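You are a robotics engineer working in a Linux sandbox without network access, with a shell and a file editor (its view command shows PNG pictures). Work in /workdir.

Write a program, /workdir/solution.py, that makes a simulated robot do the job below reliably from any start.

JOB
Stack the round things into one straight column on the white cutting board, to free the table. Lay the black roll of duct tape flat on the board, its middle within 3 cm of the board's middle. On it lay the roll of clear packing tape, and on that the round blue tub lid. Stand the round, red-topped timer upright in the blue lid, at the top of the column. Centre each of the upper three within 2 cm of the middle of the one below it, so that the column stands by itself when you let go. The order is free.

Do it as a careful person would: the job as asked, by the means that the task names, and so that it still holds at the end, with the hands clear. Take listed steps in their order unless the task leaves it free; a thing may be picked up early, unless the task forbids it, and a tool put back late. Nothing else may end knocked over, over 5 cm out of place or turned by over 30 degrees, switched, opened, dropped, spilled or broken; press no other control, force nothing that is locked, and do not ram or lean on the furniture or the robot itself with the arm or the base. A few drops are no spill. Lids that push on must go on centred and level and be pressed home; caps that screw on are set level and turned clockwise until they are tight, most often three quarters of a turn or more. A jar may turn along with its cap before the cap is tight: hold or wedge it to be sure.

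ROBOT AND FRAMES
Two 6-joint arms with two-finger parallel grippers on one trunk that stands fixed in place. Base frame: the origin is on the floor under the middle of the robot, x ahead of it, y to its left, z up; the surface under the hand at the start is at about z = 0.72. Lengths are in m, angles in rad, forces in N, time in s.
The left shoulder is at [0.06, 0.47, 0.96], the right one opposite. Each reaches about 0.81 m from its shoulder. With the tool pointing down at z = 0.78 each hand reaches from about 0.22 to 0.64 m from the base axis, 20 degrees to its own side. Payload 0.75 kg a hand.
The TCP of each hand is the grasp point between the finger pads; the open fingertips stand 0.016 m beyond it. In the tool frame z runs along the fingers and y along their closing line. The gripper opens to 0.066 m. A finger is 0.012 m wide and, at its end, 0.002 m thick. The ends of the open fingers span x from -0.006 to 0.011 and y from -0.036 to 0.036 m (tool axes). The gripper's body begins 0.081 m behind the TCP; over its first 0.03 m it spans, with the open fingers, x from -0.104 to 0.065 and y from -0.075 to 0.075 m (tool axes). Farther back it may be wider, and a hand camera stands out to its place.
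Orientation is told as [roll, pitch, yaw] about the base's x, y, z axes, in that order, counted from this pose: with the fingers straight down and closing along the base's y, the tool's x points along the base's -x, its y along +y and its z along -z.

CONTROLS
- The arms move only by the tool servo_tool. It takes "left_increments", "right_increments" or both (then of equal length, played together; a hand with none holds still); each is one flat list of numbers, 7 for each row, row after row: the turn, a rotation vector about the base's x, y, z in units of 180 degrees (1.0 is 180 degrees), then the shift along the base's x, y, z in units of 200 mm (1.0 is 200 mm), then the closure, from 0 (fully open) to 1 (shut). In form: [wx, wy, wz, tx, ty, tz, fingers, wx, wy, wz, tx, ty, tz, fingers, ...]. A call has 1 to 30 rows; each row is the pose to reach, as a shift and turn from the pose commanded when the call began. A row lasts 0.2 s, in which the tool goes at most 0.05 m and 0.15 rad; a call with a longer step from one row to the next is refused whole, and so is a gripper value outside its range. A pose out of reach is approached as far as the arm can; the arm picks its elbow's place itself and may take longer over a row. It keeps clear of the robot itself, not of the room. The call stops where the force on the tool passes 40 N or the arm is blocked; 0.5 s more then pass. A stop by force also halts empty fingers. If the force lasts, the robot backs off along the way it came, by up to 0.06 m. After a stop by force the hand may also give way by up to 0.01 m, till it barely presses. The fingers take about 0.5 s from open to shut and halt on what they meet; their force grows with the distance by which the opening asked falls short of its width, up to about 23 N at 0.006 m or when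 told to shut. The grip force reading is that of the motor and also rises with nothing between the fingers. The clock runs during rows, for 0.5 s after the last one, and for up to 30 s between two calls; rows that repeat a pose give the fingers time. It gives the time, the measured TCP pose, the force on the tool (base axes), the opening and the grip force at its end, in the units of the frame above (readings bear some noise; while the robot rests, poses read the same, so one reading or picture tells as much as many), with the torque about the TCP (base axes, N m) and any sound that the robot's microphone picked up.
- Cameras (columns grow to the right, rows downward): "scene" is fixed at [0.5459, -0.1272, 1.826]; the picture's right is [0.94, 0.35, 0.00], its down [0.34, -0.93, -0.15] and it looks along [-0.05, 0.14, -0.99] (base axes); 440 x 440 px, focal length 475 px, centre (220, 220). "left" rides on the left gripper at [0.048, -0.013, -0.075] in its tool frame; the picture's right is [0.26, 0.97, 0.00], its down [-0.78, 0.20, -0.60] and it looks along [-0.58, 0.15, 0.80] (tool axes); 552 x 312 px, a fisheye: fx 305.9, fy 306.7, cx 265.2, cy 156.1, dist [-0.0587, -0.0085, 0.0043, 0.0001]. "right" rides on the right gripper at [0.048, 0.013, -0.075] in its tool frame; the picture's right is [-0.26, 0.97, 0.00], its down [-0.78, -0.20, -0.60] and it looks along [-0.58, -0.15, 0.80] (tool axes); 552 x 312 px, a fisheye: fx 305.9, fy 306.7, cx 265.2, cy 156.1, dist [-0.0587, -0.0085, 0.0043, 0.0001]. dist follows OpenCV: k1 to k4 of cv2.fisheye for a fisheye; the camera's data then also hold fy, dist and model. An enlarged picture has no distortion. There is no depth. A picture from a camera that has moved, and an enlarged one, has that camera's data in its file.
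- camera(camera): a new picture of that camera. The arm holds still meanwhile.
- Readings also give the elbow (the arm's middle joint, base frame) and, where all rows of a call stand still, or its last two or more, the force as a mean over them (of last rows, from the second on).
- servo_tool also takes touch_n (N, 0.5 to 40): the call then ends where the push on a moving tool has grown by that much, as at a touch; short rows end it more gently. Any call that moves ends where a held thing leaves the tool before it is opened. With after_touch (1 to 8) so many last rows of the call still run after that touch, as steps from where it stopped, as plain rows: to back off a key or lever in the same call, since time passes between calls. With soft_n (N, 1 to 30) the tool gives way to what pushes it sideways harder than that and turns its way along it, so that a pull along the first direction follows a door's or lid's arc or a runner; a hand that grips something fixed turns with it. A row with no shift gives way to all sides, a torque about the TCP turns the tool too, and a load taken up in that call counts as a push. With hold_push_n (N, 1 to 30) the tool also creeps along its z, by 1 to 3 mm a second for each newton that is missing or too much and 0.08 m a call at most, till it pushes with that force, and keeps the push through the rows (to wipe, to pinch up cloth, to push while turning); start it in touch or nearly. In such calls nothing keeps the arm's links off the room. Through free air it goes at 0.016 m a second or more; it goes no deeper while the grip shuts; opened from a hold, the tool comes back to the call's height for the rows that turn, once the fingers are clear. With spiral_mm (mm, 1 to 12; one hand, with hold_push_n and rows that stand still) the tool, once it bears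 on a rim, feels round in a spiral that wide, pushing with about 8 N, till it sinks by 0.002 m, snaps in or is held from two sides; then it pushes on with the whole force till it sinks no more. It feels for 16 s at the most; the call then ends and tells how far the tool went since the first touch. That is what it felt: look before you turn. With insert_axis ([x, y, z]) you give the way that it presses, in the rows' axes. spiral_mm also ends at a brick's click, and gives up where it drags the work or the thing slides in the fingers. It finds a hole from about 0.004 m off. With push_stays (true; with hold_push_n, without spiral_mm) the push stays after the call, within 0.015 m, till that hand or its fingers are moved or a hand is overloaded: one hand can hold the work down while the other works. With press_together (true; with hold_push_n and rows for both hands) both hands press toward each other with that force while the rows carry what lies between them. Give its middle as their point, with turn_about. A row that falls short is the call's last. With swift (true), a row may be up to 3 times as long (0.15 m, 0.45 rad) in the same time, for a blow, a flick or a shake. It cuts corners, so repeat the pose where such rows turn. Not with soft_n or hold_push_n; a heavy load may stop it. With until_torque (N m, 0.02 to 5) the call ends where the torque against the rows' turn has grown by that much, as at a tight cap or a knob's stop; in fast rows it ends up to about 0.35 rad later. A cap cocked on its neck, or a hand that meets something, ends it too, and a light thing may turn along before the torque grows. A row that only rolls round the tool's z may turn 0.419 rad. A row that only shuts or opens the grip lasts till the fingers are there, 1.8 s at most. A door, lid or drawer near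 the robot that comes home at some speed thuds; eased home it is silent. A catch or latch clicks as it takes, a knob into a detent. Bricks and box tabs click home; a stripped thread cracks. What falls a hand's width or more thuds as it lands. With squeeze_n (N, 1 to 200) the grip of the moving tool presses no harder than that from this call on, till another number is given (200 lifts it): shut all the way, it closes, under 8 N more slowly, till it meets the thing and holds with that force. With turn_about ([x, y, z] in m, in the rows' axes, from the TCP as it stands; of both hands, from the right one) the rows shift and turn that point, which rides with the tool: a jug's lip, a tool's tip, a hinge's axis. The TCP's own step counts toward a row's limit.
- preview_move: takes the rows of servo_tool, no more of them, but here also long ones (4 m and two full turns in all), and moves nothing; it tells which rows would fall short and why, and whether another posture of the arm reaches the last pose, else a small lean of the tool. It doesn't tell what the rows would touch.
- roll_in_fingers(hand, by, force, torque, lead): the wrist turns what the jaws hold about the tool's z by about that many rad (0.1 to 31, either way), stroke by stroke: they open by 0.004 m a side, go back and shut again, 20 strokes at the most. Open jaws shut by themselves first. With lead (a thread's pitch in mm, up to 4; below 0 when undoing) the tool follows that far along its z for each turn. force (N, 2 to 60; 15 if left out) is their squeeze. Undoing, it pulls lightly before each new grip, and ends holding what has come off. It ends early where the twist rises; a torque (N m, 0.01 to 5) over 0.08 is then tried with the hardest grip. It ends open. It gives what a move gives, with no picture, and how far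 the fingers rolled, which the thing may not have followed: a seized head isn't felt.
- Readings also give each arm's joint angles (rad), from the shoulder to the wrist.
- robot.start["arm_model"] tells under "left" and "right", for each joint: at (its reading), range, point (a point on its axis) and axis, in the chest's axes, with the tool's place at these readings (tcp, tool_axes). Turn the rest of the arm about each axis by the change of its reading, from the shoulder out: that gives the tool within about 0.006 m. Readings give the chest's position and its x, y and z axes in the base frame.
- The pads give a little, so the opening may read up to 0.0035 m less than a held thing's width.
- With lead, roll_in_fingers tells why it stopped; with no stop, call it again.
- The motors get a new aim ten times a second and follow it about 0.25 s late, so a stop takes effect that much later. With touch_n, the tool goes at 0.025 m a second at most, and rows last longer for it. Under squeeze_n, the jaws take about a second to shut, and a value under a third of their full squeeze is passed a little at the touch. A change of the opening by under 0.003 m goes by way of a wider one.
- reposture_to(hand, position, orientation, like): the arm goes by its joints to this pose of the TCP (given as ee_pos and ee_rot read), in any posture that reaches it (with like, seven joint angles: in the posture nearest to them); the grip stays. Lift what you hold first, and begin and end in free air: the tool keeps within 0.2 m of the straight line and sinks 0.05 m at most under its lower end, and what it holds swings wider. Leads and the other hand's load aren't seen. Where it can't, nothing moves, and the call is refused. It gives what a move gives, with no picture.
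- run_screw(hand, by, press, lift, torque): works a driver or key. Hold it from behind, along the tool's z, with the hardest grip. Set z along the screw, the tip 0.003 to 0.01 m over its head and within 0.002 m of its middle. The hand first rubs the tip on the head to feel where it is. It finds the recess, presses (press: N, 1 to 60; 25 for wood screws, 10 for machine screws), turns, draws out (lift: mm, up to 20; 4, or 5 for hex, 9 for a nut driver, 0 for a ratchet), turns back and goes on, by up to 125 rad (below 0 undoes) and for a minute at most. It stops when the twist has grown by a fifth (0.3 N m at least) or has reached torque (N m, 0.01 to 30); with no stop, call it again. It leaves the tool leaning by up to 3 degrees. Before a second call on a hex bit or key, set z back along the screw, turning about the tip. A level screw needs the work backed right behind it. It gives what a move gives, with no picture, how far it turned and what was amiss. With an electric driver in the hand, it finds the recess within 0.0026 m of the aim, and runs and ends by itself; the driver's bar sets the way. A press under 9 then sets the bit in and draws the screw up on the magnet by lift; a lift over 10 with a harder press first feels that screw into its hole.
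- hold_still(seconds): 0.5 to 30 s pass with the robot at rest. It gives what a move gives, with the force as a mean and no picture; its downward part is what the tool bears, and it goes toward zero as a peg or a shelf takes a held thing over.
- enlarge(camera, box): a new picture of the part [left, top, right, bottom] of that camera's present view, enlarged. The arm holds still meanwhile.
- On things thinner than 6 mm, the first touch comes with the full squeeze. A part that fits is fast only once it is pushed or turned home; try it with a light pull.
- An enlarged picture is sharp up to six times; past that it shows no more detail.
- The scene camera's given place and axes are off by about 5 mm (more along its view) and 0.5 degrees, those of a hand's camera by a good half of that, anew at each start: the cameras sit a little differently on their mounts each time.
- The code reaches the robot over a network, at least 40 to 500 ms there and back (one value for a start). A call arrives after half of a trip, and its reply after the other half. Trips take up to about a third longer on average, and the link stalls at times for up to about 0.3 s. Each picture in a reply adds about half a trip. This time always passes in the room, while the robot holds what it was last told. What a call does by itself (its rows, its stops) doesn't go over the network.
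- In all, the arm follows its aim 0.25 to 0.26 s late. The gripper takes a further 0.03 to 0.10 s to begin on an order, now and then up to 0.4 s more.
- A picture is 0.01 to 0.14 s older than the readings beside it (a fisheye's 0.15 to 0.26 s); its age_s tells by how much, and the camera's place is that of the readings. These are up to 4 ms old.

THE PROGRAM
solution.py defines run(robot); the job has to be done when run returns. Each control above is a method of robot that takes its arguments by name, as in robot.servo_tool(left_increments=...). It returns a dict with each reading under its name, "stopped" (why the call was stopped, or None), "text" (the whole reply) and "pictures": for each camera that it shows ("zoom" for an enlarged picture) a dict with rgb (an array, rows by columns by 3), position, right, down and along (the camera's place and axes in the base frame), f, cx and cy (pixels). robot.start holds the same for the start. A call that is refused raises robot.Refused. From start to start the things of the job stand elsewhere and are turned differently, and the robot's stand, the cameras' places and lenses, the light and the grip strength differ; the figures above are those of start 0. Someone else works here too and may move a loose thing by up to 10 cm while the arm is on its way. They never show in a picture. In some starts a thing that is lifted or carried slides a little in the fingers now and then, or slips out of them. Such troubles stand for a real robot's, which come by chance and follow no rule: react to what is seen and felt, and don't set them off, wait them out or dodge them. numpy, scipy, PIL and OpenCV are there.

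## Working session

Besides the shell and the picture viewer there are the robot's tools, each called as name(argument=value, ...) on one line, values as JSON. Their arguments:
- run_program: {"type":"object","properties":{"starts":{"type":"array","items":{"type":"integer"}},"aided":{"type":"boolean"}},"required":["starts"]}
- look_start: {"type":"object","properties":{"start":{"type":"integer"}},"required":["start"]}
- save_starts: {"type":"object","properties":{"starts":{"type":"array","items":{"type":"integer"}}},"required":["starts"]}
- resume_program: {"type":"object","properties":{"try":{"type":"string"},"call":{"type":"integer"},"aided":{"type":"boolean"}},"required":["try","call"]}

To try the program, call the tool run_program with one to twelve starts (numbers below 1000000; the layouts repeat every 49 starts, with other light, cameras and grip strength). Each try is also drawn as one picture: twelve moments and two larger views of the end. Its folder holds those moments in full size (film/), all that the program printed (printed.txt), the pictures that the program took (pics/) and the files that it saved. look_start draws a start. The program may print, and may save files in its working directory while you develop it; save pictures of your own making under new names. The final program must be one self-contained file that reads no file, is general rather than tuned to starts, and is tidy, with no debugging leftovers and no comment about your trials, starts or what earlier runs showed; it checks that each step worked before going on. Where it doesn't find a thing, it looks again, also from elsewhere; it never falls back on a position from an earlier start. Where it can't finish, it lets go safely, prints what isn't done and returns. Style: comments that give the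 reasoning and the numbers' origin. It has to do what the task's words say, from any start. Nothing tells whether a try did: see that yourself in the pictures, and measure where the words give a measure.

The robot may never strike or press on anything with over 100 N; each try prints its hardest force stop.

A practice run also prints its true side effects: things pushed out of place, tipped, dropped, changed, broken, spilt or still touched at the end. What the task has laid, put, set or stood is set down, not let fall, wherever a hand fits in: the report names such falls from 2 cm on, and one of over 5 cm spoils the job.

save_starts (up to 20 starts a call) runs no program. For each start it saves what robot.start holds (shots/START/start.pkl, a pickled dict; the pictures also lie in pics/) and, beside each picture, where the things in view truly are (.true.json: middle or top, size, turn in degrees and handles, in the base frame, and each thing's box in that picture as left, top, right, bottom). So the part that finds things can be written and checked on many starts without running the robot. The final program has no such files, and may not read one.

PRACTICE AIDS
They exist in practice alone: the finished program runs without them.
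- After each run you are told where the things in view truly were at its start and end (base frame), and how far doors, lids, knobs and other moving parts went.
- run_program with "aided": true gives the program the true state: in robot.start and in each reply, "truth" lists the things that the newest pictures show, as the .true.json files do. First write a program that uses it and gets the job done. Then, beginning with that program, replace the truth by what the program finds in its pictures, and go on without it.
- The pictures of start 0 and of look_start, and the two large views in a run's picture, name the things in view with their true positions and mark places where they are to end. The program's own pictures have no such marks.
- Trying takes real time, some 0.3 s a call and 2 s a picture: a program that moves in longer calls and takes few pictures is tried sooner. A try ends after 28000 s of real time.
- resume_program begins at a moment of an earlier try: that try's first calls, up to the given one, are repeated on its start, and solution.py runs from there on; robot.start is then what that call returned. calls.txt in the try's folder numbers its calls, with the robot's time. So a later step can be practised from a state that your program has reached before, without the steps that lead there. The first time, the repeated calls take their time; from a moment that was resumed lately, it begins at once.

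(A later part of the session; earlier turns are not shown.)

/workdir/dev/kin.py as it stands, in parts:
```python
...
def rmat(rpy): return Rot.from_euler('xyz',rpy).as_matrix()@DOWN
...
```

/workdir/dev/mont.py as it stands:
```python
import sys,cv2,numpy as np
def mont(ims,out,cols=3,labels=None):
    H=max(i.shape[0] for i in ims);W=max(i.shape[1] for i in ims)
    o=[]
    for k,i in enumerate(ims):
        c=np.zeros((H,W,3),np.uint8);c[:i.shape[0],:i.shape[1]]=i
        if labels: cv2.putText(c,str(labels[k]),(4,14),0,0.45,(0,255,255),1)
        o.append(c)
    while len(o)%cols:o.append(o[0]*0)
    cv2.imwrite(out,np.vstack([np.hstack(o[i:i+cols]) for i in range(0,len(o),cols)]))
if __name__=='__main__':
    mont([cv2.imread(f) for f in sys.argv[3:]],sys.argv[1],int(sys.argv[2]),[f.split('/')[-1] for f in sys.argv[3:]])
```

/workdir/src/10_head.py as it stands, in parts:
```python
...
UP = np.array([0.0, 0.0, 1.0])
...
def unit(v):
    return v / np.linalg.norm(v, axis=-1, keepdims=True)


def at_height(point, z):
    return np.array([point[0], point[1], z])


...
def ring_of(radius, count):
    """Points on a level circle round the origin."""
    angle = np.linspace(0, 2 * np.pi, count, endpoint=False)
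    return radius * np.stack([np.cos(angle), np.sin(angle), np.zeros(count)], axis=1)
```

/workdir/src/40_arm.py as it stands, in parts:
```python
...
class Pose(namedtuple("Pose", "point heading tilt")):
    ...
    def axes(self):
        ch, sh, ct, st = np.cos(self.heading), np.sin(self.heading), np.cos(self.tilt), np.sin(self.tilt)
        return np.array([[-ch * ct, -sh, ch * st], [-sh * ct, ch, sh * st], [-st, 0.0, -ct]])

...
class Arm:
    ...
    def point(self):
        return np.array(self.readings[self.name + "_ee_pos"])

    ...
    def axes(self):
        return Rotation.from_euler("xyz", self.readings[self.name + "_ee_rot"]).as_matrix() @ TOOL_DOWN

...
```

View /workdir/dev/a.png

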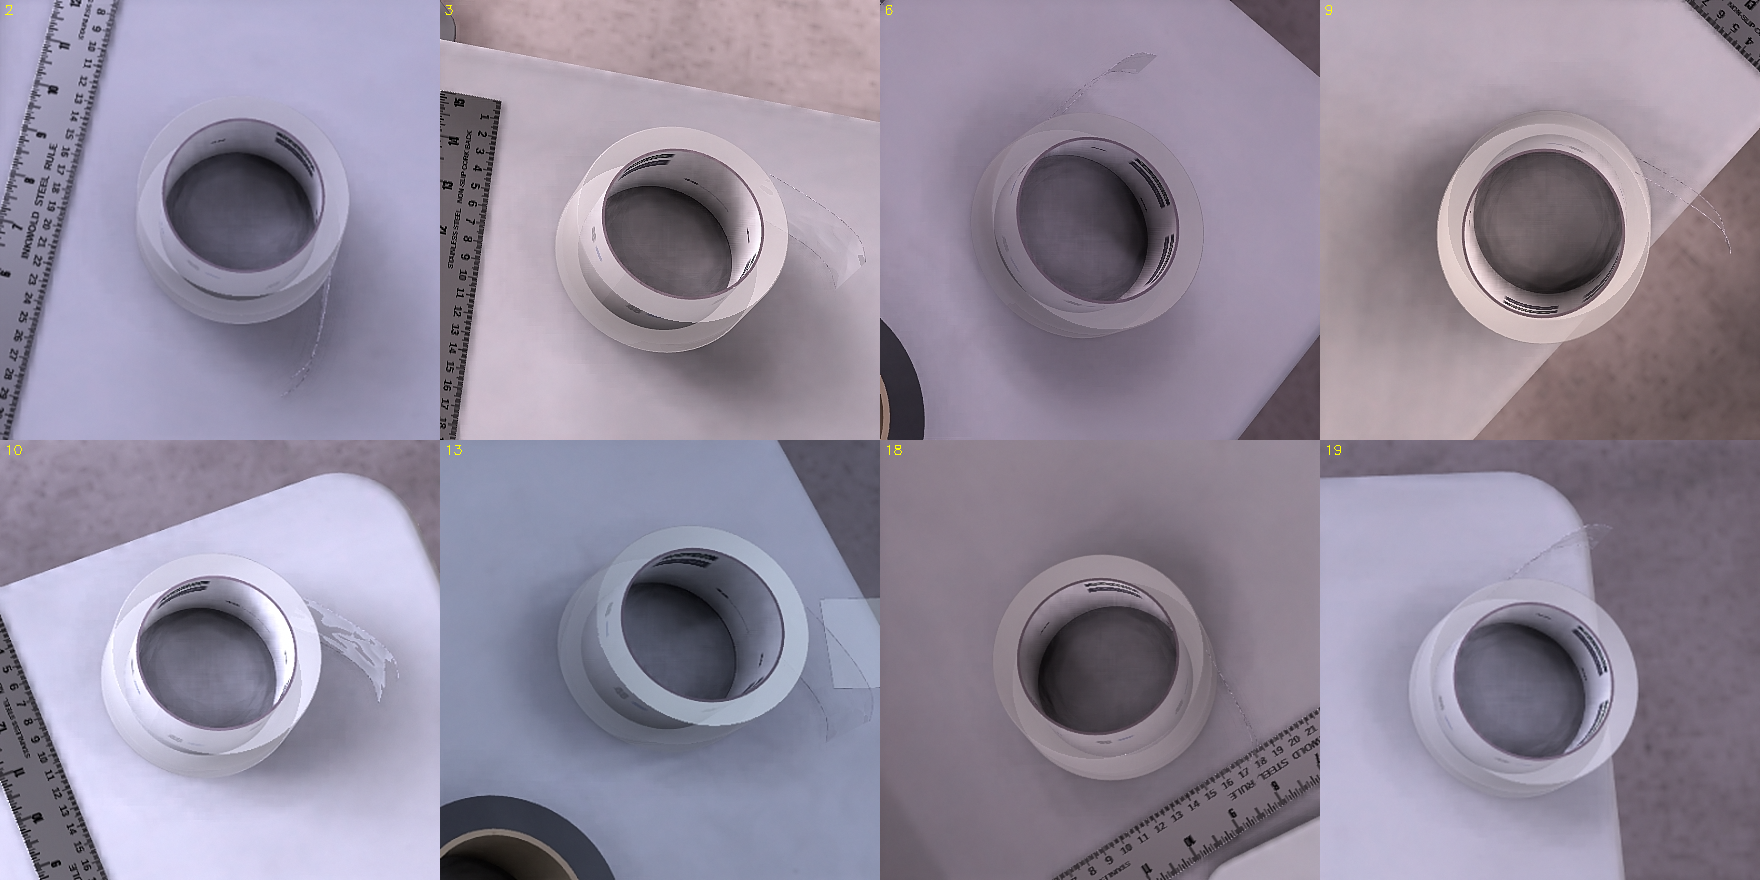

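View /workdir/dev/b.png

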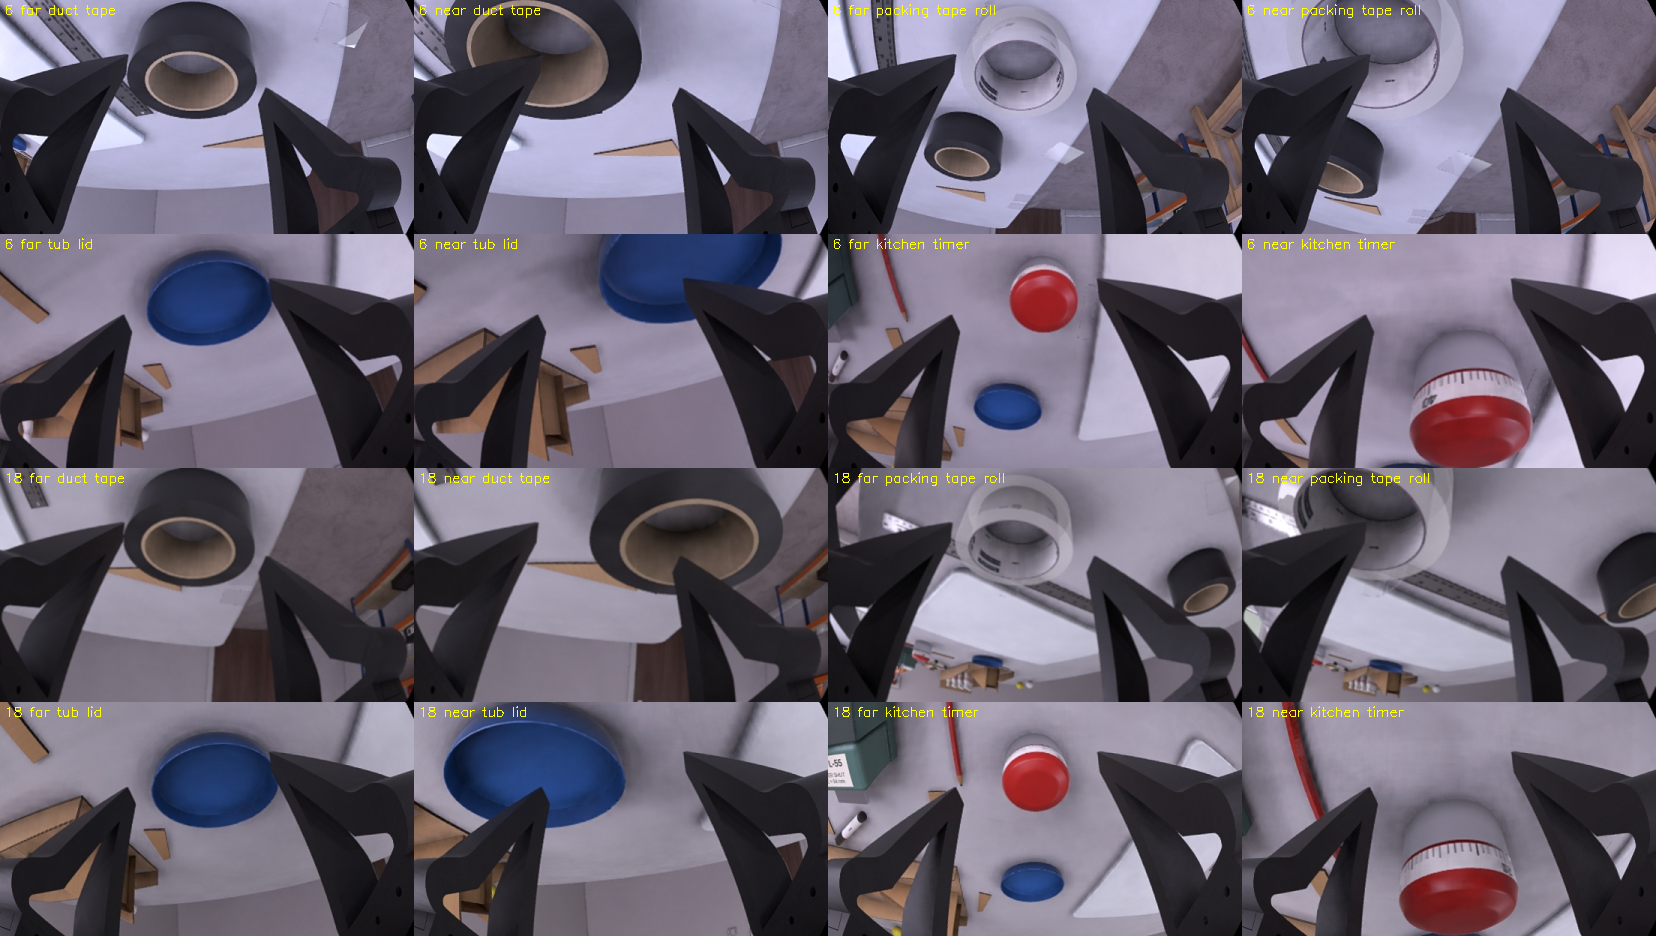

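```bash
cd /workdir; cat > dev/fingerfit.py <<'E'
import pickle,sys,numpy as np,cv2
sys.path.insert(0,'dev')
from kin import *
from scipy.optimize import least_squares
from scipy.ndimage import map_coordinates
from mont import mont
np.set_printoptions(precision=4,suppress=True,linewidth=200)
D=[]
for i in range(39):
    s=pickle.load(open(f'shots/{i}/start.pkl','rb'))
    for h in('left','right'):
        c=s['pictures'][h];R=rmat(s[h+'_ee_rot']);g=cv2.GaussianBlur(c['rgb'].astype('f4').mean(2),(0,0),.7)
        bright=np.median(g[40:140,220:320])
        if bright<130: continue
        m=(g<0.5*(bright+55)).astype('u1');sd=cv2.distanceTransform(1-m,cv2.DIST_L2,5)-cv2.distanceTransform(m,cv2.DIST_L2,5)
        D.append(dict(i=i,h=h,c=c,pos=np.array([0.048,-0.0125 if h=='left' else 0.0125,-0.075]),ax=np.array([c['right'],c['down'],c['along']])@R,sd=cv2.GaussianBlur(sd,(0,0),.8)))
def proj(d,P,t):
    c=d['c'];v=(P-d['pos']-t)@d['ax'].T;r=np.hypot(v[:,0],v[:,1]);th=np.arctan2(r,v[:,2]);td=th*(1+sum(k*th**(2*n+2) for n,k in enumerate(c['dist'])))
    return np.c_[c['cx']+c['f']*v[:,0]/r*td,c['cy']+c['fy']*v[:,1]/r*td]
def model(m):
    xa,xb,dx,dx2,dy2,ya,z=m;P=[]
    for s in(1,-1):
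        P+=[[x,s*0.033,z] for x in np.linspace(xb,xa,8)[1:-1]]
        P+=[[xb+dx*t,s*0.033,z-t] for t in np.linspace(.002,.04,14)]
        P+=[[xa+dx2*t,s*(ya+dy2*t),z-t] for t in np.linspace(.001,.022,10)]
    return np.array(P)
def res(d,m,t):
    u=proj(d,model(m),t);return map_coordinates(d['sd'],u.T[::-1],order=1,mode='nearest')
m=np.array([.006,-.004,-.2,.25,.4,.034,.016]);T=np.zeros((len(D),3))
from scipy.sparse import lil_matrix
n=len(model(m));S=lil_matrix((n*len(D)+3*len(D)+4,7+3*len(D)))
for k in range(len(D)): S[k*n:(k+1)*n,:7]=1;S[k*n:(k+1)*n,7+3*k:10+3*k]=1;S[n*len(D)+3*k:n*len(D)+3*k+3,7+3*k:10+3*k]=1
S[-1,5]=1;S[-2,3]=1;S[-3,6]=1
def f(x): return np.r_[np.concatenate([res(d,x[:7],x[7+3*k:10+3*k]) for k,d in enumerate(D)]),x[7:]/0.004,0,(x[6]-.016)*3e3,(x[3]-.25)*10,(x[5]-.0345)*1e3]
x=np.r_[m,T.ravel()]
for fs in(5,1): x=least_squares(f,x,jac_sparsity=S,loss='soft_l1',f_scale=fs,x_scale=np.r_[.001,.001,.05,.05,.05,.001,.001,np.full(T.size,.001)],diff_step=None,max_nfev=60).x
T=x[7:].reshape(-1,3);print(len(D),x[:7],'mean',T.mean(0),'std',T.std(0),'max',np.abs(T).max(0));print(np.round([np.median(np.abs(res(d,x[:7],t))) for d,t in zip(D,T)],1))
ims=[]
for d,t in list(zip(D,T))[2:8]:
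    im=d['c']['rgb'][:,:,::-1].copy()
    for u in proj(d,model(x[:7]),t): cv2.circle(im,tuple(int(round(a)) for a in u),1,(0,255,0),-1)
    ims.append(im)
mont(ims,'dev/a.png',3)
E
time python3 dev/fingerfit.py
```

```text
70 [ 0.0073 -0.0023 -0.1833  0.3492 -0.0235  0.034   0.0168] mean [ 0.001   0.0004 -0.0036] std [0.0066 0.0027 0.0124] max [0.0466 0.0129 0.0889]
[3.8 1.5 1.5 1.2 0.6 1.6 1.4 1.  1.3 0.8 1.6 1.1 1.5 0.6 1.1 2.1 1.  2.2 1.1 1.2 1.  1.4 1.7 1.3 1.3 3.5 0.9 2.  1.2 0.8 1.4 1.1 0.8 1.5 0.9 1.2 2.8 0.7 2.5 0.6 1.4 1.1 7.1 1.3 1.7 0.7 2.5 1.5 1.2
 1.4 1.7 1.2 3.6 1.  1.1 1.2 5.9 1.3 1.  1.1 2.  0.4 0.6 0.9 1.7 1.3 0.7 1.  0.8 1.2]
real	0m14.458s
user	0m13.795s
sys	0m0.790s
```

View /workdir/dev/a.png

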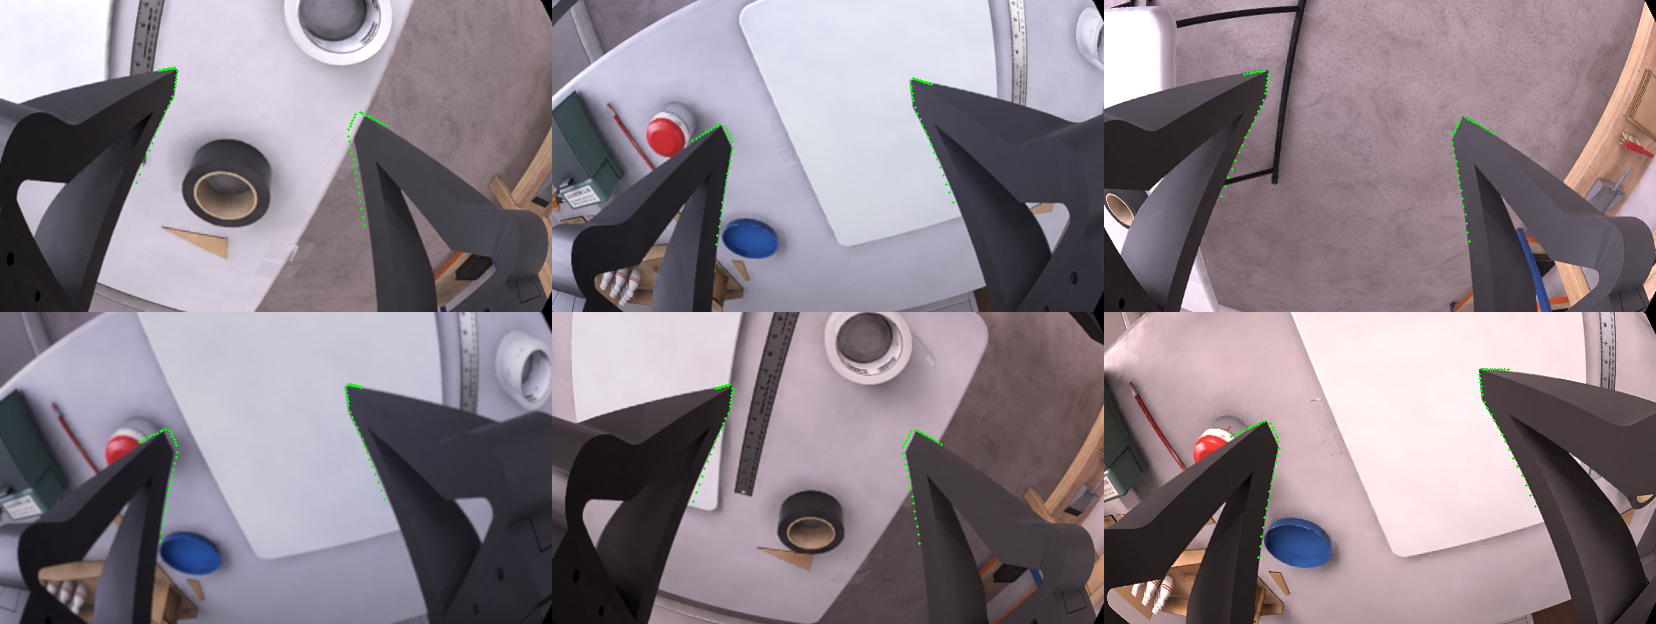

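```bash
cd /workdir; cat > src/20_vision.py <<'E'
# ----------------------------------------------------------------------------------------------
# Seeing: known outlines are laid onto the edges in a picture
# ----------------------------------------------------------------------------------------------

GREY, BLUE, RED = range(3)                  # the tones of a picture
MORE, LESS, EITHER, LINE = range(4)         # an edge: more or less of its tone inside, or a dark line


class View:
    """A picture and its camera. Tones are shares of the picture's bright level."""

    def __init__(self, picture, position=None, axes=None):
        self.picture = picture
        self.position = np.array(picture["position"] if position is None else position, float)
        self.axes = np.array([picture[k] for k in ("right", "down", "along")] if axes is None else axes, float)
        rgb = cv2.GaussianBlur(picture["rgb"].astype(np.float32), (0, 0), 0.7)
        grey = rgb.mean(axis=2)
        level = max(np.percentile(grey, 85), 40.0)
        red, green, blue = (rgb[..., i] for i in range(3))
        self.tones = np.stack([grey, blue - red, red - green]) / np.float32(level)
        self.shares = rgb / (rgb.sum(axis=2, keepdims=True) + 15.0)
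        self.clear = np.zeros(grey.shape, np.uint8)     # 1 where neither border nor finger is in the way
        self.clear[3:-3, 3:-3] = 1

    def project(self, points):
        c = self.picture
        v = (points - self.position) @ self.axes.T
        if c.get("model") == "fisheye":
            radius = np.hypot(v[..., 0], v[..., 1]) + 1e-9
            angle = np.minimum(np.arctan2(radius, v[..., 2]), 1.5)
            scale = angle * (1 + sum(k * angle ** (2 * i + 2) for i, k in enumerate(c["dist"]))) / radius
        else:
            scale = 1.0 / np.maximum(v[..., 2], 1e-3)
        return v[..., :2] * scale[..., None] * [c["f"], c.get("fy", c["f"])] + [c["cx"], c["cy"]]

    def scale_at(self, point):
        """Pixels for each metre at this point's distance."""
        return self.picture["f"] / np.linalg.norm(point - self.position)

    def cells(self, pixels):
        """Row and column of these pixels, kept inside the picture."""
        rows, columns = self.clear.shape
        return (np.clip(np.rint(pixels[..., 1]), 0, rows - 1).astype(int),
                np.clip(np.rint(pixels[..., 0]), 0, columns - 1).astype(int))

    def sample(self, image, pixels):
        """The image's values at a two-dimensional array of pixels, interpolated."""
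        pixels = pixels.astype(np.float32)
        return cv2.remap(image, pixels[..., 0], pixels[..., 1], cv2.INTER_LINEAR, borderMode=cv2.BORDER_REPLICATE)


@dataclass
class Outline:
    """Points on the edges of a shape, in its own frame; each field has one entry for each point."""
    points: np.ndarray
    along: np.ndarray       # the edge's direction
    outward: np.ndarray     # across the edge, away from the inside
    faces: np.ndarray       # normals of the two faces that meet here; seen if just one faces the camera
    tone: np.ndarray
    kind: np.ndarray
    contrast: np.ndarray    # the least change of tone that counts as this edge
    main: np.ndarray        # whether the edge is sure to show, so that a fit can be judged by it

    @classmethod
    def of(cls, points, along, outward, tone, kind, contrast, main=True, faces=None):
        count = len(points)
        if faces is None:
            faces = np.tile([UP, -UP], (count, 1, 1))
        vectors = (np.broadcast_to(v, (count, 3)) for v in (points, along, outward))
        return cls(*vectors, faces, *(np.full(count, x) for x in (tone, kind, contrast, main)))

    def __add__(self, other):
        return Outline(*(np.concatenate(pair) for pair in zip(vars(self).values(), vars(other).values())))

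    def seen(self, view, place, turn):
        """Pixels, outward normals and visibility of the points; `place` may be a list of places."""
        points = np.asarray(place)[..., None, :] + self.points @ turn.T
        pixels = view.project(points)
        along = view.project(points + 1e-3 * self.along @ turn.T) - pixels
        outward = view.project(points + 1e-3 * self.outward @ turn.T) - pixels
        normals = unit(along[..., ::-1] * [1, -1] + 1e-9)
        normals *= np.where((normals * outward).sum(-1, keepdims=True) < 0, -1, 1)
        facing = ((view.position - points)[..., None, :] * (self.faces @ turn.T)).sum(-1) > 0
        shows = facing[..., 0] != facing[..., 1]
        return pixels, normals, shows, view.clear[view.cells(pixels)] > 0


def rim(radius, height, tone, kind, contrast, main=True, faces=None):
    """A level circle. `faces` gives the slopes (degrees) of the normals of the faces that meet in it."""
    outward = ring_of(1.0, 56)
    if faces is not None:
        faces = np.stack([np.cos(a) * outward + np.sin(a) * UP for a in np.radians(faces)], axis=1)
    return Outline.of(radius * outward + height * UP, np.cross(UP, outward), outward, tone, kind, contrast, main, faces)


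def stroke(start, end, outward, count, kind, contrast):
    """A straight grey edge."""
    start, end = np.array(start, float), np.array(end, float)
    points = start + np.linspace(0, 1, count)[:, None] * (end - start)
    return Outline.of(points, unit(end - start), np.array(outward, float), GREY, kind, contrast)


def likely_places(view, outline, places, turns, step, count):
    """The few (place, turn) pairs of a grid at which the outline meets the most edges that run its way."""
    size = 2 * int(np.ceil(0.6 * step * view.scale_at(places.mean(axis=0)))) + 1
    blot = cv2.getStructuringElement(cv2.MORPH_ELLIPSE, (size, size))
    directions = np.arange(16) * np.pi / 8
    slopes = np.zeros((3, 16, *view.clear.shape), np.float32)
    for tone in set(outline.tone):
        dx, dy = (cv2.Sobel(view.tones[tone], cv2.CV_32F, *order) / 4 for order in ((1, 0), (0, 1)))
        strength, direction = np.hypot(dx, dy), np.arctan2(dy, dx)
        for i, way in enumerate(directions):
            slopes[tone, i] = cv2.dilate((strength * (np.cos(direction - way) > 0.93)).astype(np.float32), blot)
    scores = np.zeros((len(turns), len(places)))
    for t, turn in enumerate(turns):
        for first in range(0, len(places), 2000):
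            pixels, normals, shows, clear = outline.seen(view, places[first:first + 2000], turn)
            way = np.rint(np.arctan2(normals[..., 1], normals[..., 0]) * 8 / np.pi).astype(int)
            cells = view.cells(pixels)
            rising = slopes[(outline.tone, way % 16, *cells)] * (outline.kind != MORE)
            falling = slopes[(outline.tone, (way + 8) % 16, *cells)] * (outline.kind != LESS)
            slope = np.maximum(rising, falling)
            worth = slope / (slope + outline.contrast) * (shows & clear)
            # Hidden points count a little against a place, or a scrap of edge at the border would win.
            scores[t, first:first + 2000] = worth.sum(-1) / (1 + (shows * np.where(clear, 1.0, 0.4)).sum(-1))
    best = []
    for _ in range(count):
        t, i = np.unravel_index(np.argmax(scores), scores.shape)
        if scores[t, i] <= 0:
            break
        best.append((places[i], turns[t]))
        scores[:, np.linalg.norm(places - places[i], axis=1) < 3.5 * step] = 0
    return best


def nearest_edges(view, outline, pixels, normals, reach):
    """For each point, how far along its normal (px) its edge lies, and whether there is one."""
    offsets = np.arange(-reach - 3.0, reach + 3.01, 0.5)
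    line = pixels[:, None] + offsets[:, None] * normals[:, None]
    values = np.choose(outline.tone[:, None], [view.sample(tone, line) for tone in view.tones])
    fall = values[:, 3:-9] - values[:, 9:-3]                                    # across 3 px
    dip = np.minimum(values[:, :-12], values[:, 12:]) - values[:, 6:-6]         # against 3 px each side
    response = np.choose(outline.kind[:, None], [fall, -fall, np.abs(fall), dip])
    offsets = offsets[6:-6]
    peaks = (response[:, 1:-1] >= response[:, :-2]) & (response[:, 1:-1] >= response[:, 2:])
    best = np.argmax(response[:, 1:-1] * peaks * np.exp(-(offsets[1:-1] / reach) ** 2), axis=1) + 1
    before, peak, after = (response[np.arange(len(best)), best + i] for i in (-1, 0, 1))
    between = np.clip((after - before) / (2 * np.maximum(2 * peak - before - after, 1e-6)), -1, 1)
    return offsets[best] + 0.5 * between, (peak > outline.contrast) & (peak >= np.maximum(before, after))


Fit = namedtuple("Fit", "place turn support in_view")


def snap(view, outline, place, turn, freedom):
    """Pull the outline onto the picture's edges.

    `freedom` tells how far it is expected to shift along (m) and turn about (rad) x, y and z.
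    The fit's support is the share of the main points in view that end within 1.2 px of an edge.
    """
    def posed(x):
        change = x * freedom
        return place + change[:3], Rotation.from_rotvec(change[3:]).as_matrix() @ turn

    x = np.zeros(6)
    for reach in (9, 6, 4, 3, 3):
        pixels, normals, shows, clear = outline.seen(view, *posed(x))
        offsets, found = nearest_edges(view, outline, pixels, normals, reach)
        use = shows & clear & found
        if use.sum() < 10:
            return Fit(place, turn, 0.0, 0.0)
        goals = pixels[use] + offsets[use, None] * normals[use]

        def misfit(x, points=outline.points[use], goals=goals, normals=normals[use], soft=reach / 4):
            where, turned = posed(x)
            miss = ((view.project(where + points @ turned.T) - goals) * normals).sum(-1)
            return np.r_[np.sign(miss) * soft * np.sqrt(np.log1p((miss / soft) ** 2)), x]

        x = least_squares(misfit, x, max_nfev=15).x
    pixels, normals, shows, clear = outline.seen(view, *posed(x))
    offsets, found = nearest_edges(view, outline, pixels, normals, 3)
    judged = shows & clear & outline.main
    support = (judged & found & (np.abs(offsets) < 1.2)).sum() / max(judged.sum(), 1)
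    return Fit(*posed(x), support, judged.sum() / max((shows & outline.main).sum(), 1))


def grid(low, high, step, heights):
    xs, ys = (np.arange(low[i], high[i] + step / 2, step) for i in (0, 1))
    return np.stack(np.meshgrid(xs, ys, heights), axis=-1).reshape(-1, 3)


E
cat > dev/common.py <<'E'
import pickle,sys,glob,json,time
sys.path.insert(0,'/workdir/dev')
from mont import mont
def load(*files):
    src=''.join(open(f).read() for f in (files or sorted(glob.glob('/workdir/src/*.py'))))
    import types; m=types.ModuleType('sol'); sys.modules['sol']=m; exec(compile(src,'sol','exec'),m.__dict__); return m
import numpy as np,cv2
np.set_printoptions(precision=4,suppress=True,linewidth=220)
def truths(r):
    tr=r['truth']; tr=tr['things'] if isinstance(tr,dict) else tr
    return {t['name']:t for t in tr if 'centre' in t}
def draw(S,view,outline,place,turn,im=None,k=1):
    if im is None:
        im=view.picture['rgb'][:,:,::-1].copy(); im[view.clear==0]//=2
        im=cv2.resize(im,None,fx=k,fy=k,interpolation=cv2.INTER_CUBIC)
    px,n,sh,cl=outline.seen(view,place,turn); off,f=S.nearest_edges(view,outline,px,n,3)
    for u,s,o,ff in zip(px,sh&cl,off,f):
        if s: cv2.circle(im,tuple(int(round((a+.5)*k-.5)) for a in u),1,(0,255,0) if ff and abs(o)<1.2 else (0,255,255) if ff else (255,0,255),-1)
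    return im
E
cat > dev/fingerfit.py <<'E'
from common import *
S=load('/workdir/src/10_head.py','/workdir/src/20_vision.py')
from kin import rmat
from scipy.optimize import least_squares
def outline(m):
    xa,xb,dx,dy,dx2,dy2,ya=m;o=None
    for s in(1,-1):
        p=S.stroke([xb+.001,s*.033,.016],[xa-.001,s*.033,.016],[0,-s,0],6,S.LESS,.08)
        p=p+S.stroke([xb+dx*.002,s*(.033+dy*.002),.014],[xb+dx*.04,s*(.033+dy*.04),-.024],[0,-s,0],14,S.LESS,.08)
        p=p+S.stroke([xa+dx2*.001,s*(ya+dy2*.001),.015],[xa+dx2*.02,s*(ya+dy2*.02),-.004],[1,0,1],12,S.LESS,.08)
        o=p if o is None else o+p
    return o
V=[]
for i in range(39):
    s=pickle.load(open(f'/workdir/shots/{i}/start.pkl','rb'))
    for h in('left','right'):
        c=s['pictures'][h];R=rmat(s[h+'_ee_rot'])
        V.append(S.View(c,R.T@(c['position']-s[h+'_ee_pos']),np.array([c['right'],c['down'],c['along']])@R))
print('left',np.mean([v.position for v in V[::2]],0),'right',np.mean([v.position for v in V[1::2]],0),np.std([v.position for v in V[1::2]],0))
for k,v in enumerate(V): v.position=np.mean([u.position for u in V[k%2::2]],0)
m=np.array([.0073,-.0023,-.18,0.03,.3,.1,.034]);I=np.eye(3)
G=S.grid([-.01,-.01],[.01,.01],.002,np.arange(-.012,.0121,.002))
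T=[S.likely_places(v,outline(m),G,[I],.002,1)[0][0] for v in V]
for it in range(7):
    o=outline(m);F=[S.snap(v,o,t,I,np.array([.01,.01,.01,0,0,0])) for v,t in zip(V,T)];T=np.array([f.place for f in F]);C=[]
    for v,f in zip(V,F):
        px,n,sh,cl=o.seen(v,f.place,I);off,fo=S.nearest_edges(v,o,px,n,5);C.append((px+off[:,None]*n,n*(fo&cl)[:,None]))
    def res(x):
        P=outline(x[:7]).points;t=x[7:].reshape(-1,3)
        return np.r_[np.concatenate([((v.project(P+tt)-g)*n).sum(1) for v,tt,(g,n) in zip(V,t,C)]),t.ravel()/.003]
    x=least_squares(res,np.r_[m,T.ravel()],loss='soft_l1',x_scale=np.r_[.001,.001,.05,.05,.05,.05,.001,np.full(T.size,.001)],max_nfev=6).x;m=x[:7];T=x[7:].reshape(-1,3)
    print(m,'sup',np.percentile([f.support for f in F],[0,10,50]),'mean',T.mean(0),'std',T.std(0),'max',np.abs(T).max(0))
o=outline(m);idx=np.argsort([f.support for f in F])[[0,1,2,20,40,60]]
mont([draw(S,V[i],o,T[i],I) for i in idx],'/workdir/dev/a.png',3)
E
cd dev; time python3 fingerfit.py
```

```text
left [ 0.0481 -0.0128 -0.075 ] right [ 0.0483  0.0127 -0.0743] [0.0011 0.0009 0.0002]
[ 0.0073 -0.0016 -0.366   0.1026  0.2528  0.2875  0.0349] sup [0.5469 0.625  0.75  ] mean [ 0.0003 -0.      0.0015] std [0.0023 0.002  0.0031] max [0.0084 0.0059 0.0085]
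[ 0.0078 -0.0019 -0.3564  0.0977  0.2219  0.38    0.0355] sup [0.6406 0.7922 0.8672] mean [ 0.0001 -0.      0.0005] std [0.0023 0.0019 0.0031] max [0.008  0.0057 0.0087]
[ 0.0078 -0.0019 -0.3559  0.0976  0.213   0.4004  0.0356] sup [0.8125 0.8859 0.9844] mean [ 0.0001 -0.      0.0005] std [0.0023 0.0019 0.0031] max [0.008  0.0057 0.0087]
[ 0.0078 -0.0019 -0.3557  0.0976  0.2122  0.4013  0.0356] sup [0.8438 0.8859 0.9844] mean [ 0.0001 -0.      0.0005] std [0.0023 0.0019 0.0031] max [0.008  0.0057 0.0087]
[ 0.0078 -0.0019 -0.3558  0.0976  0.2124  0.401   0.0356] sup [0.8438 0.8859 0.9844] mean [ 0.0001 -0.      0.0005] std [0.0023 0.0019 0.0031] max [0.008  0.0057 0.0087]
[ 0.0078 -0.0019 -0.3558  0.0976  0.2122  0.4016  0.0356] sup [0.8281 0.8859 0.9844] mean [ 0.0001 -0.      0.0005] std [0.0023 0.0019 0.0031] max [0.008  0.0057 0.0087]
[ 0.0078 -0.0019 -0.3559  0.0977  0.2123  0.4015  0.0356] sup [0.8281 0.8859 0.9844] mean [ 0.0001 -0.      0.0005] std [0.0023 0.0019 0.0031] max [0.008  0.0057 0.0087]
real	1m23.412s
user	1m28.687s
sys	0m3.162s
```

View /workdir/dev/a.png

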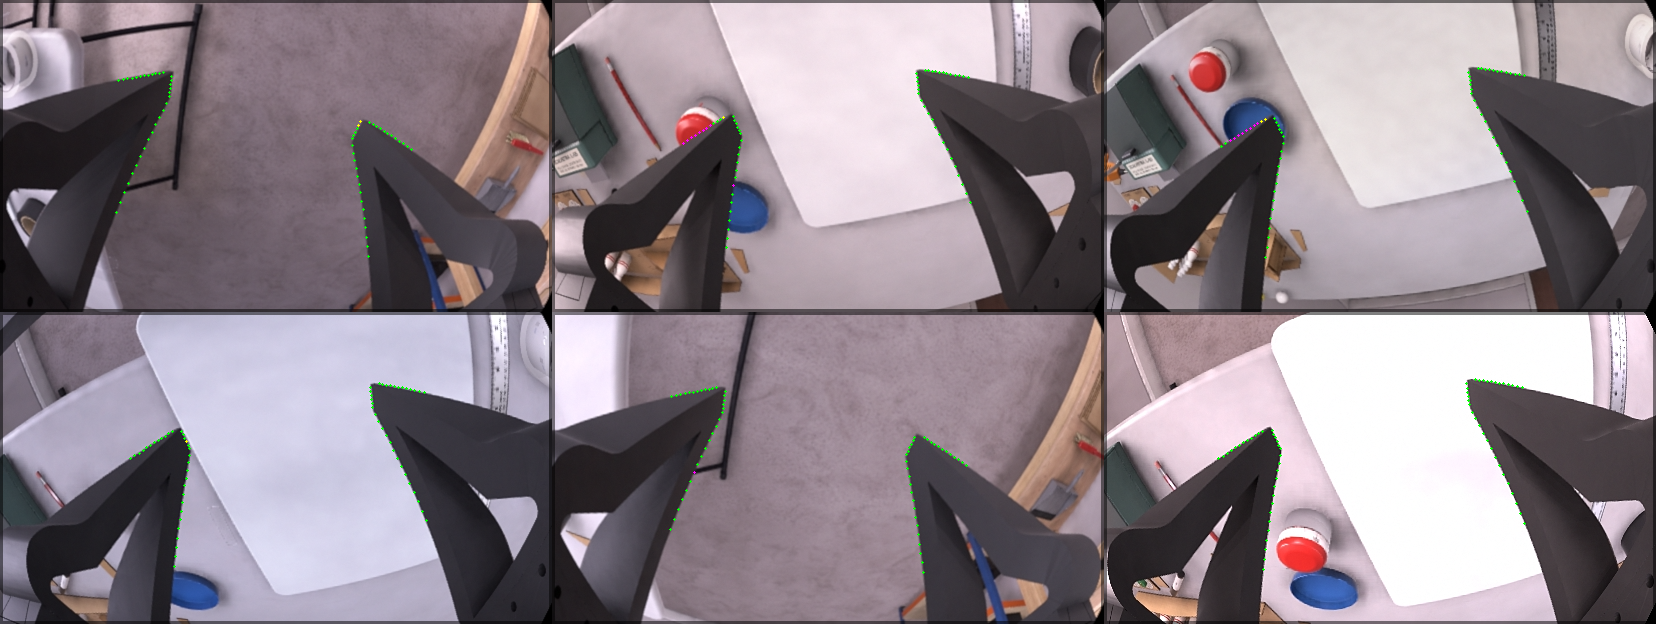

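```bash
cd /workdir; cat > src/30_things.py <<'E'
# ----------------------------------------------------------------------------------------------
# The things; all sizes were measured in close pictures. A thing's place is the middle of its foot.
# ----------------------------------------------------------------------------------------------

@dataclass(eq=False)
class Thing:
    name: str
    radius: float
    height: float
    seat: float             # height at which the next thing rests on it
    wall: float             # radius of the middle of the pinched wall; 0 if gripped across
    tip_height: float       # how high over its foot the fingertips grip
    held_width: tuple       # the opening's range with the thing in the fingers
    colour: object          # tells from the brightness and colour shares whether a pixel is of its top
    top: np.ndarray         # points on its top
    outline: Outline


def is_dark(grey, shares):
    return grey < 0.62


def is_pale(grey, shares):
    return (grey > 0.4) & (shares.max(-1) < 0.43)


def is_blue(grey, shares):
    return shares[..., 2] - shares[..., 0] > 0.12


def is_red(grey, shares):
    return shares[..., 0] - shares[..., 1] > 0.12


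TOP_EDGE, FOOT_EDGE = (90, 0), (0, -90)
DUCT_TAPE = Thing(
    "duct tape", 0.0575, 0.048, 0.048, 0.048, 0.015, (0.012, 0.034), is_dark, ring_of(0.049, 12) + 0.048 * UP,
    rim(0.041, 0.048, GREY, MORE, 0.06)                         # the cardboard core against the black
    + rim(0.0575, 0.048, GREY, LESS, 0.06, faces=TOP_EDGE)
    + rim(0.0575, 0.0, GREY, LESS, 0.06, main=False, faces=FOOT_EDGE))
PACKING_TAPE = Thing(
    "packing tape", 0.0525, 0.048, 0.048, 0.045, 0.015, (0.008, 0.030), is_pale, ring_of(0.046, 12) + 0.048 * UP,
    rim(0.0388, 0.048, GREY, LINE, 0.025)                       # the core's end; the clear film hardly shows
    + rim(0.0525, 0.048, GREY, EITHER, 0.025, main=False)
    + rim(0.0525, 0.0, GREY, EITHER, 0.025, main=False, faces=FOOT_EDGE))
LID = Thing(
    "tub lid", 0.055, 0.018, 0.002, 0.054, 0.005, (0.0008, 0.010), is_blue, ring_of(0.044, 12) + 0.005 * UP,
    rim(0.055, 0.018, BLUE, MORE, 0.05, faces=TOP_EDGE)
    + rim(0.055, 0.0, BLUE, MORE, 0.05, faces=FOOT_EDGE))
TIMER = Thing(
    "timer", 0.031, 0.062, 0.062, 0.0, 0.020, (0.052, 0.0645), is_red, ring_of(0.015, 12) + 0.062 * UP,
    rim(0.031, 0.047, RED, MORE, 0.08, faces=FOOT_EDGE)         # the red cap: foot, shoulder and top
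    + rim(0.031, 0.055, RED, MORE, 0.08, faces=(0, 55))
    + rim(0.02, 0.062, RED, MORE, 0.08, faces=(55, 90)))
COLUMN = [DUCT_TAPE, PACKING_TAPE, LID, TIMER]

BOARD_HALF = (0.215, 0.145)


def board_outline():
    """The straight parts of the top face's edges; the corners are rounded over 0.025 m."""
    x, y = BOARD_HALF
    strokes = []
    for s in (1, -1):
        strokes += [stroke([0.025 - x, s * y, 0], [x - 0.025, s * y, 0], [0, s, 0], 20, MORE, 0.03),
                    stroke([s * x, 0.025 - y, 0], [s * x, y - 0.025, 0], [s, 0, 0], 14, MORE, 0.03)]
    return sum(strokes[1:], strokes[0])


def finger_outline():
    """The open fingers as their camera sees them, in tool axes: end, far inner edge, near outer edge."""
    strokes = []
    for s in (1, -1):
        strokes += [stroke([-0.0009, s * 0.033, 0.016], [0.0068, s * 0.033, 0.016], [0, -s, 0], 6, LESS, 0.08),
                    stroke([-0.0026, s * 0.0332, 0.014], [-0.0161, s * 0.0369, -0.024], [0, -s, 0], 14, LESS, 0.08),
                    stroke([0.008, s * 0.036, 0.015], [0.012, s * 0.0436, -0.004], [1, 0, 1], 12, LESS, 0.08)]
    return sum(strokes[1:], strokes[0])


def finger_hull(side, opening, depths):
    """Corners of one finger's cross-sections at these distances behind its tip, in tool axes."""
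    return np.array([[x, side * (opening / 2 + y), 0.016 - d] for d in depths
                     for x in (-0.002 - 0.36 * d, 0.008 + 0.25 * d) for y in (0.1 * d, 0.003 + 0.45 * d)])


BOARD, FINGERS = board_outline(), finger_outline()


E
cat > dev/thingfit.py <<'E'
from common import *
S=load(*[f'/workdir/src/{n}.py' for n in('10_head','20_vision','30_things')])
from kin import rmat
from scipy.optimize import least_squares
from scipy.spatial.transform import Rotation as Rot
I=np.eye(3)
N={'duct tape':S.DUCT_TAPE,'packing tape roll':S.PACKING_TAPE,'tub lid':S.LID,'kitchen timer':S.TIMER}
items={n:[] for n in N}
for st in [2,3,6,9,10,13,18,19]:
    start,L=pickle.load(open(f'/workdir/runs/006_start{st}/survey.pkl','rb'));M={}
    for h in('left','right'):
        c=start['pictures'][h];R=rmat(start[h+'_ee_rot']);v=S.View(c,R.T@(c['position']-start[h+'_ee_pos']),np.array([c['right'],c['down'],c['along']])@R)
        p,_=S.likely_places(v,S.FINGERS,S.grid([-.01,-.01],[.01,.01],.002,np.arange(-.012,.0121,.002)),[I],.002,1)[0]
        f=S.snap(v,S.FINGERS,p,I,np.array([.01,.01,.01,0,0,0]));M[h]=(v.position-f.place,v.axes)
    T={}
    for tag,r in L:
        T.update(truths(r))
        if tag=='scene':continue
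        kind,n=tag.split(' ',1);cam,c=list(r['pictures'].items())[0];th=N[n];t=S.at_height(T[n]['centre'],.72)
        if kind=='zoom':
            v=S.View(c);G=S.grid(t-.03,t+.03,.002,[.72]);step=.002;fr=np.array([.01,.01,.02,0,0,0]);R=I
        else:
            R=rmat(r[cam+'_ee_rot']);p=np.array(r[cam+'_ee_pos']);v=S.View(c,p+R@M[cam][0],M[cam][1]@R.T)
            for s in(1,-1):
                for d in((0,.02),(.02,.04),(.04,.06),(.06,.075)):
                    u=v.project(p+S.finger_hull(s,.066,d)@R.T).astype(np.int32);cv2.fillConvexPoly(v.clear,cv2.convexHull(u),0)
            v.clear=cv2.erode(v.clear,np.ones((9,9),'u1'))
            G=S.grid(t-.03,t+.03,.003,.72+np.arange(-.016,.0161,.004));step=.003;fr=np.array([.01,.01,.01,.06,.06,0])
        F=max([S.snap(v,th.outline,p,I,fr) for p,_ in S.likely_places(v,th.outline,G,[I],step,3)],key=lambda f:f.support)
        rv=Rot.from_matrix(F.turn).as_rotvec()
        items[n].append((st,kind,v,F,fr,t,R))
pickle.dump({n:[(st,k,v.picture,v.position,v.axes,v.clear,tuple(F),fr,t) for st,k,v,F,fr,t,R in it] for n,it in items.items()},open('/workdir/dev/items.pkl','wb'))
for n,it in items.items():
    for kind in('zoom','far','near'):
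        print(n,kind,' | '.join(f"{st}: {F.support:.2f} {F.in_view:.1f} {np.round((F.place-t)*1000).astype(int)} {np.round(np.degrees(Rot.from_matrix(F.turn).as_rotvec()[:2])).astype(int) if kind!='zoom' else ''}" for st,k,v,F,fr,t,R in it if k==kind))
mont([draw(S,v,N[n].outline,F.place,F.turn)[-376 if k=='zoom' else 0:][:312] for n,it in items.items() for st,k,v,F,fr,t,R in it if st==6],'/workdir/dev/a.png',3)
E
cd dev; time python3 thingfit.py
```

```text
Traceback (most recent call last):
  File "/workdir/dev/thingfit.py", line 23, in <module>
    R=rmat(r[cam+'_ee_rot']);p=np.array(r[cam+'_ee_pos']);v=S.View(c,p+R@M[cam][0],M[cam][1]@R.T)
           ~^^^^^^^^^^^^^^^
KeyError: 'left_ee_rot'

real	0m2.767s
user	0m2.616s
sys	0m0.303s
```

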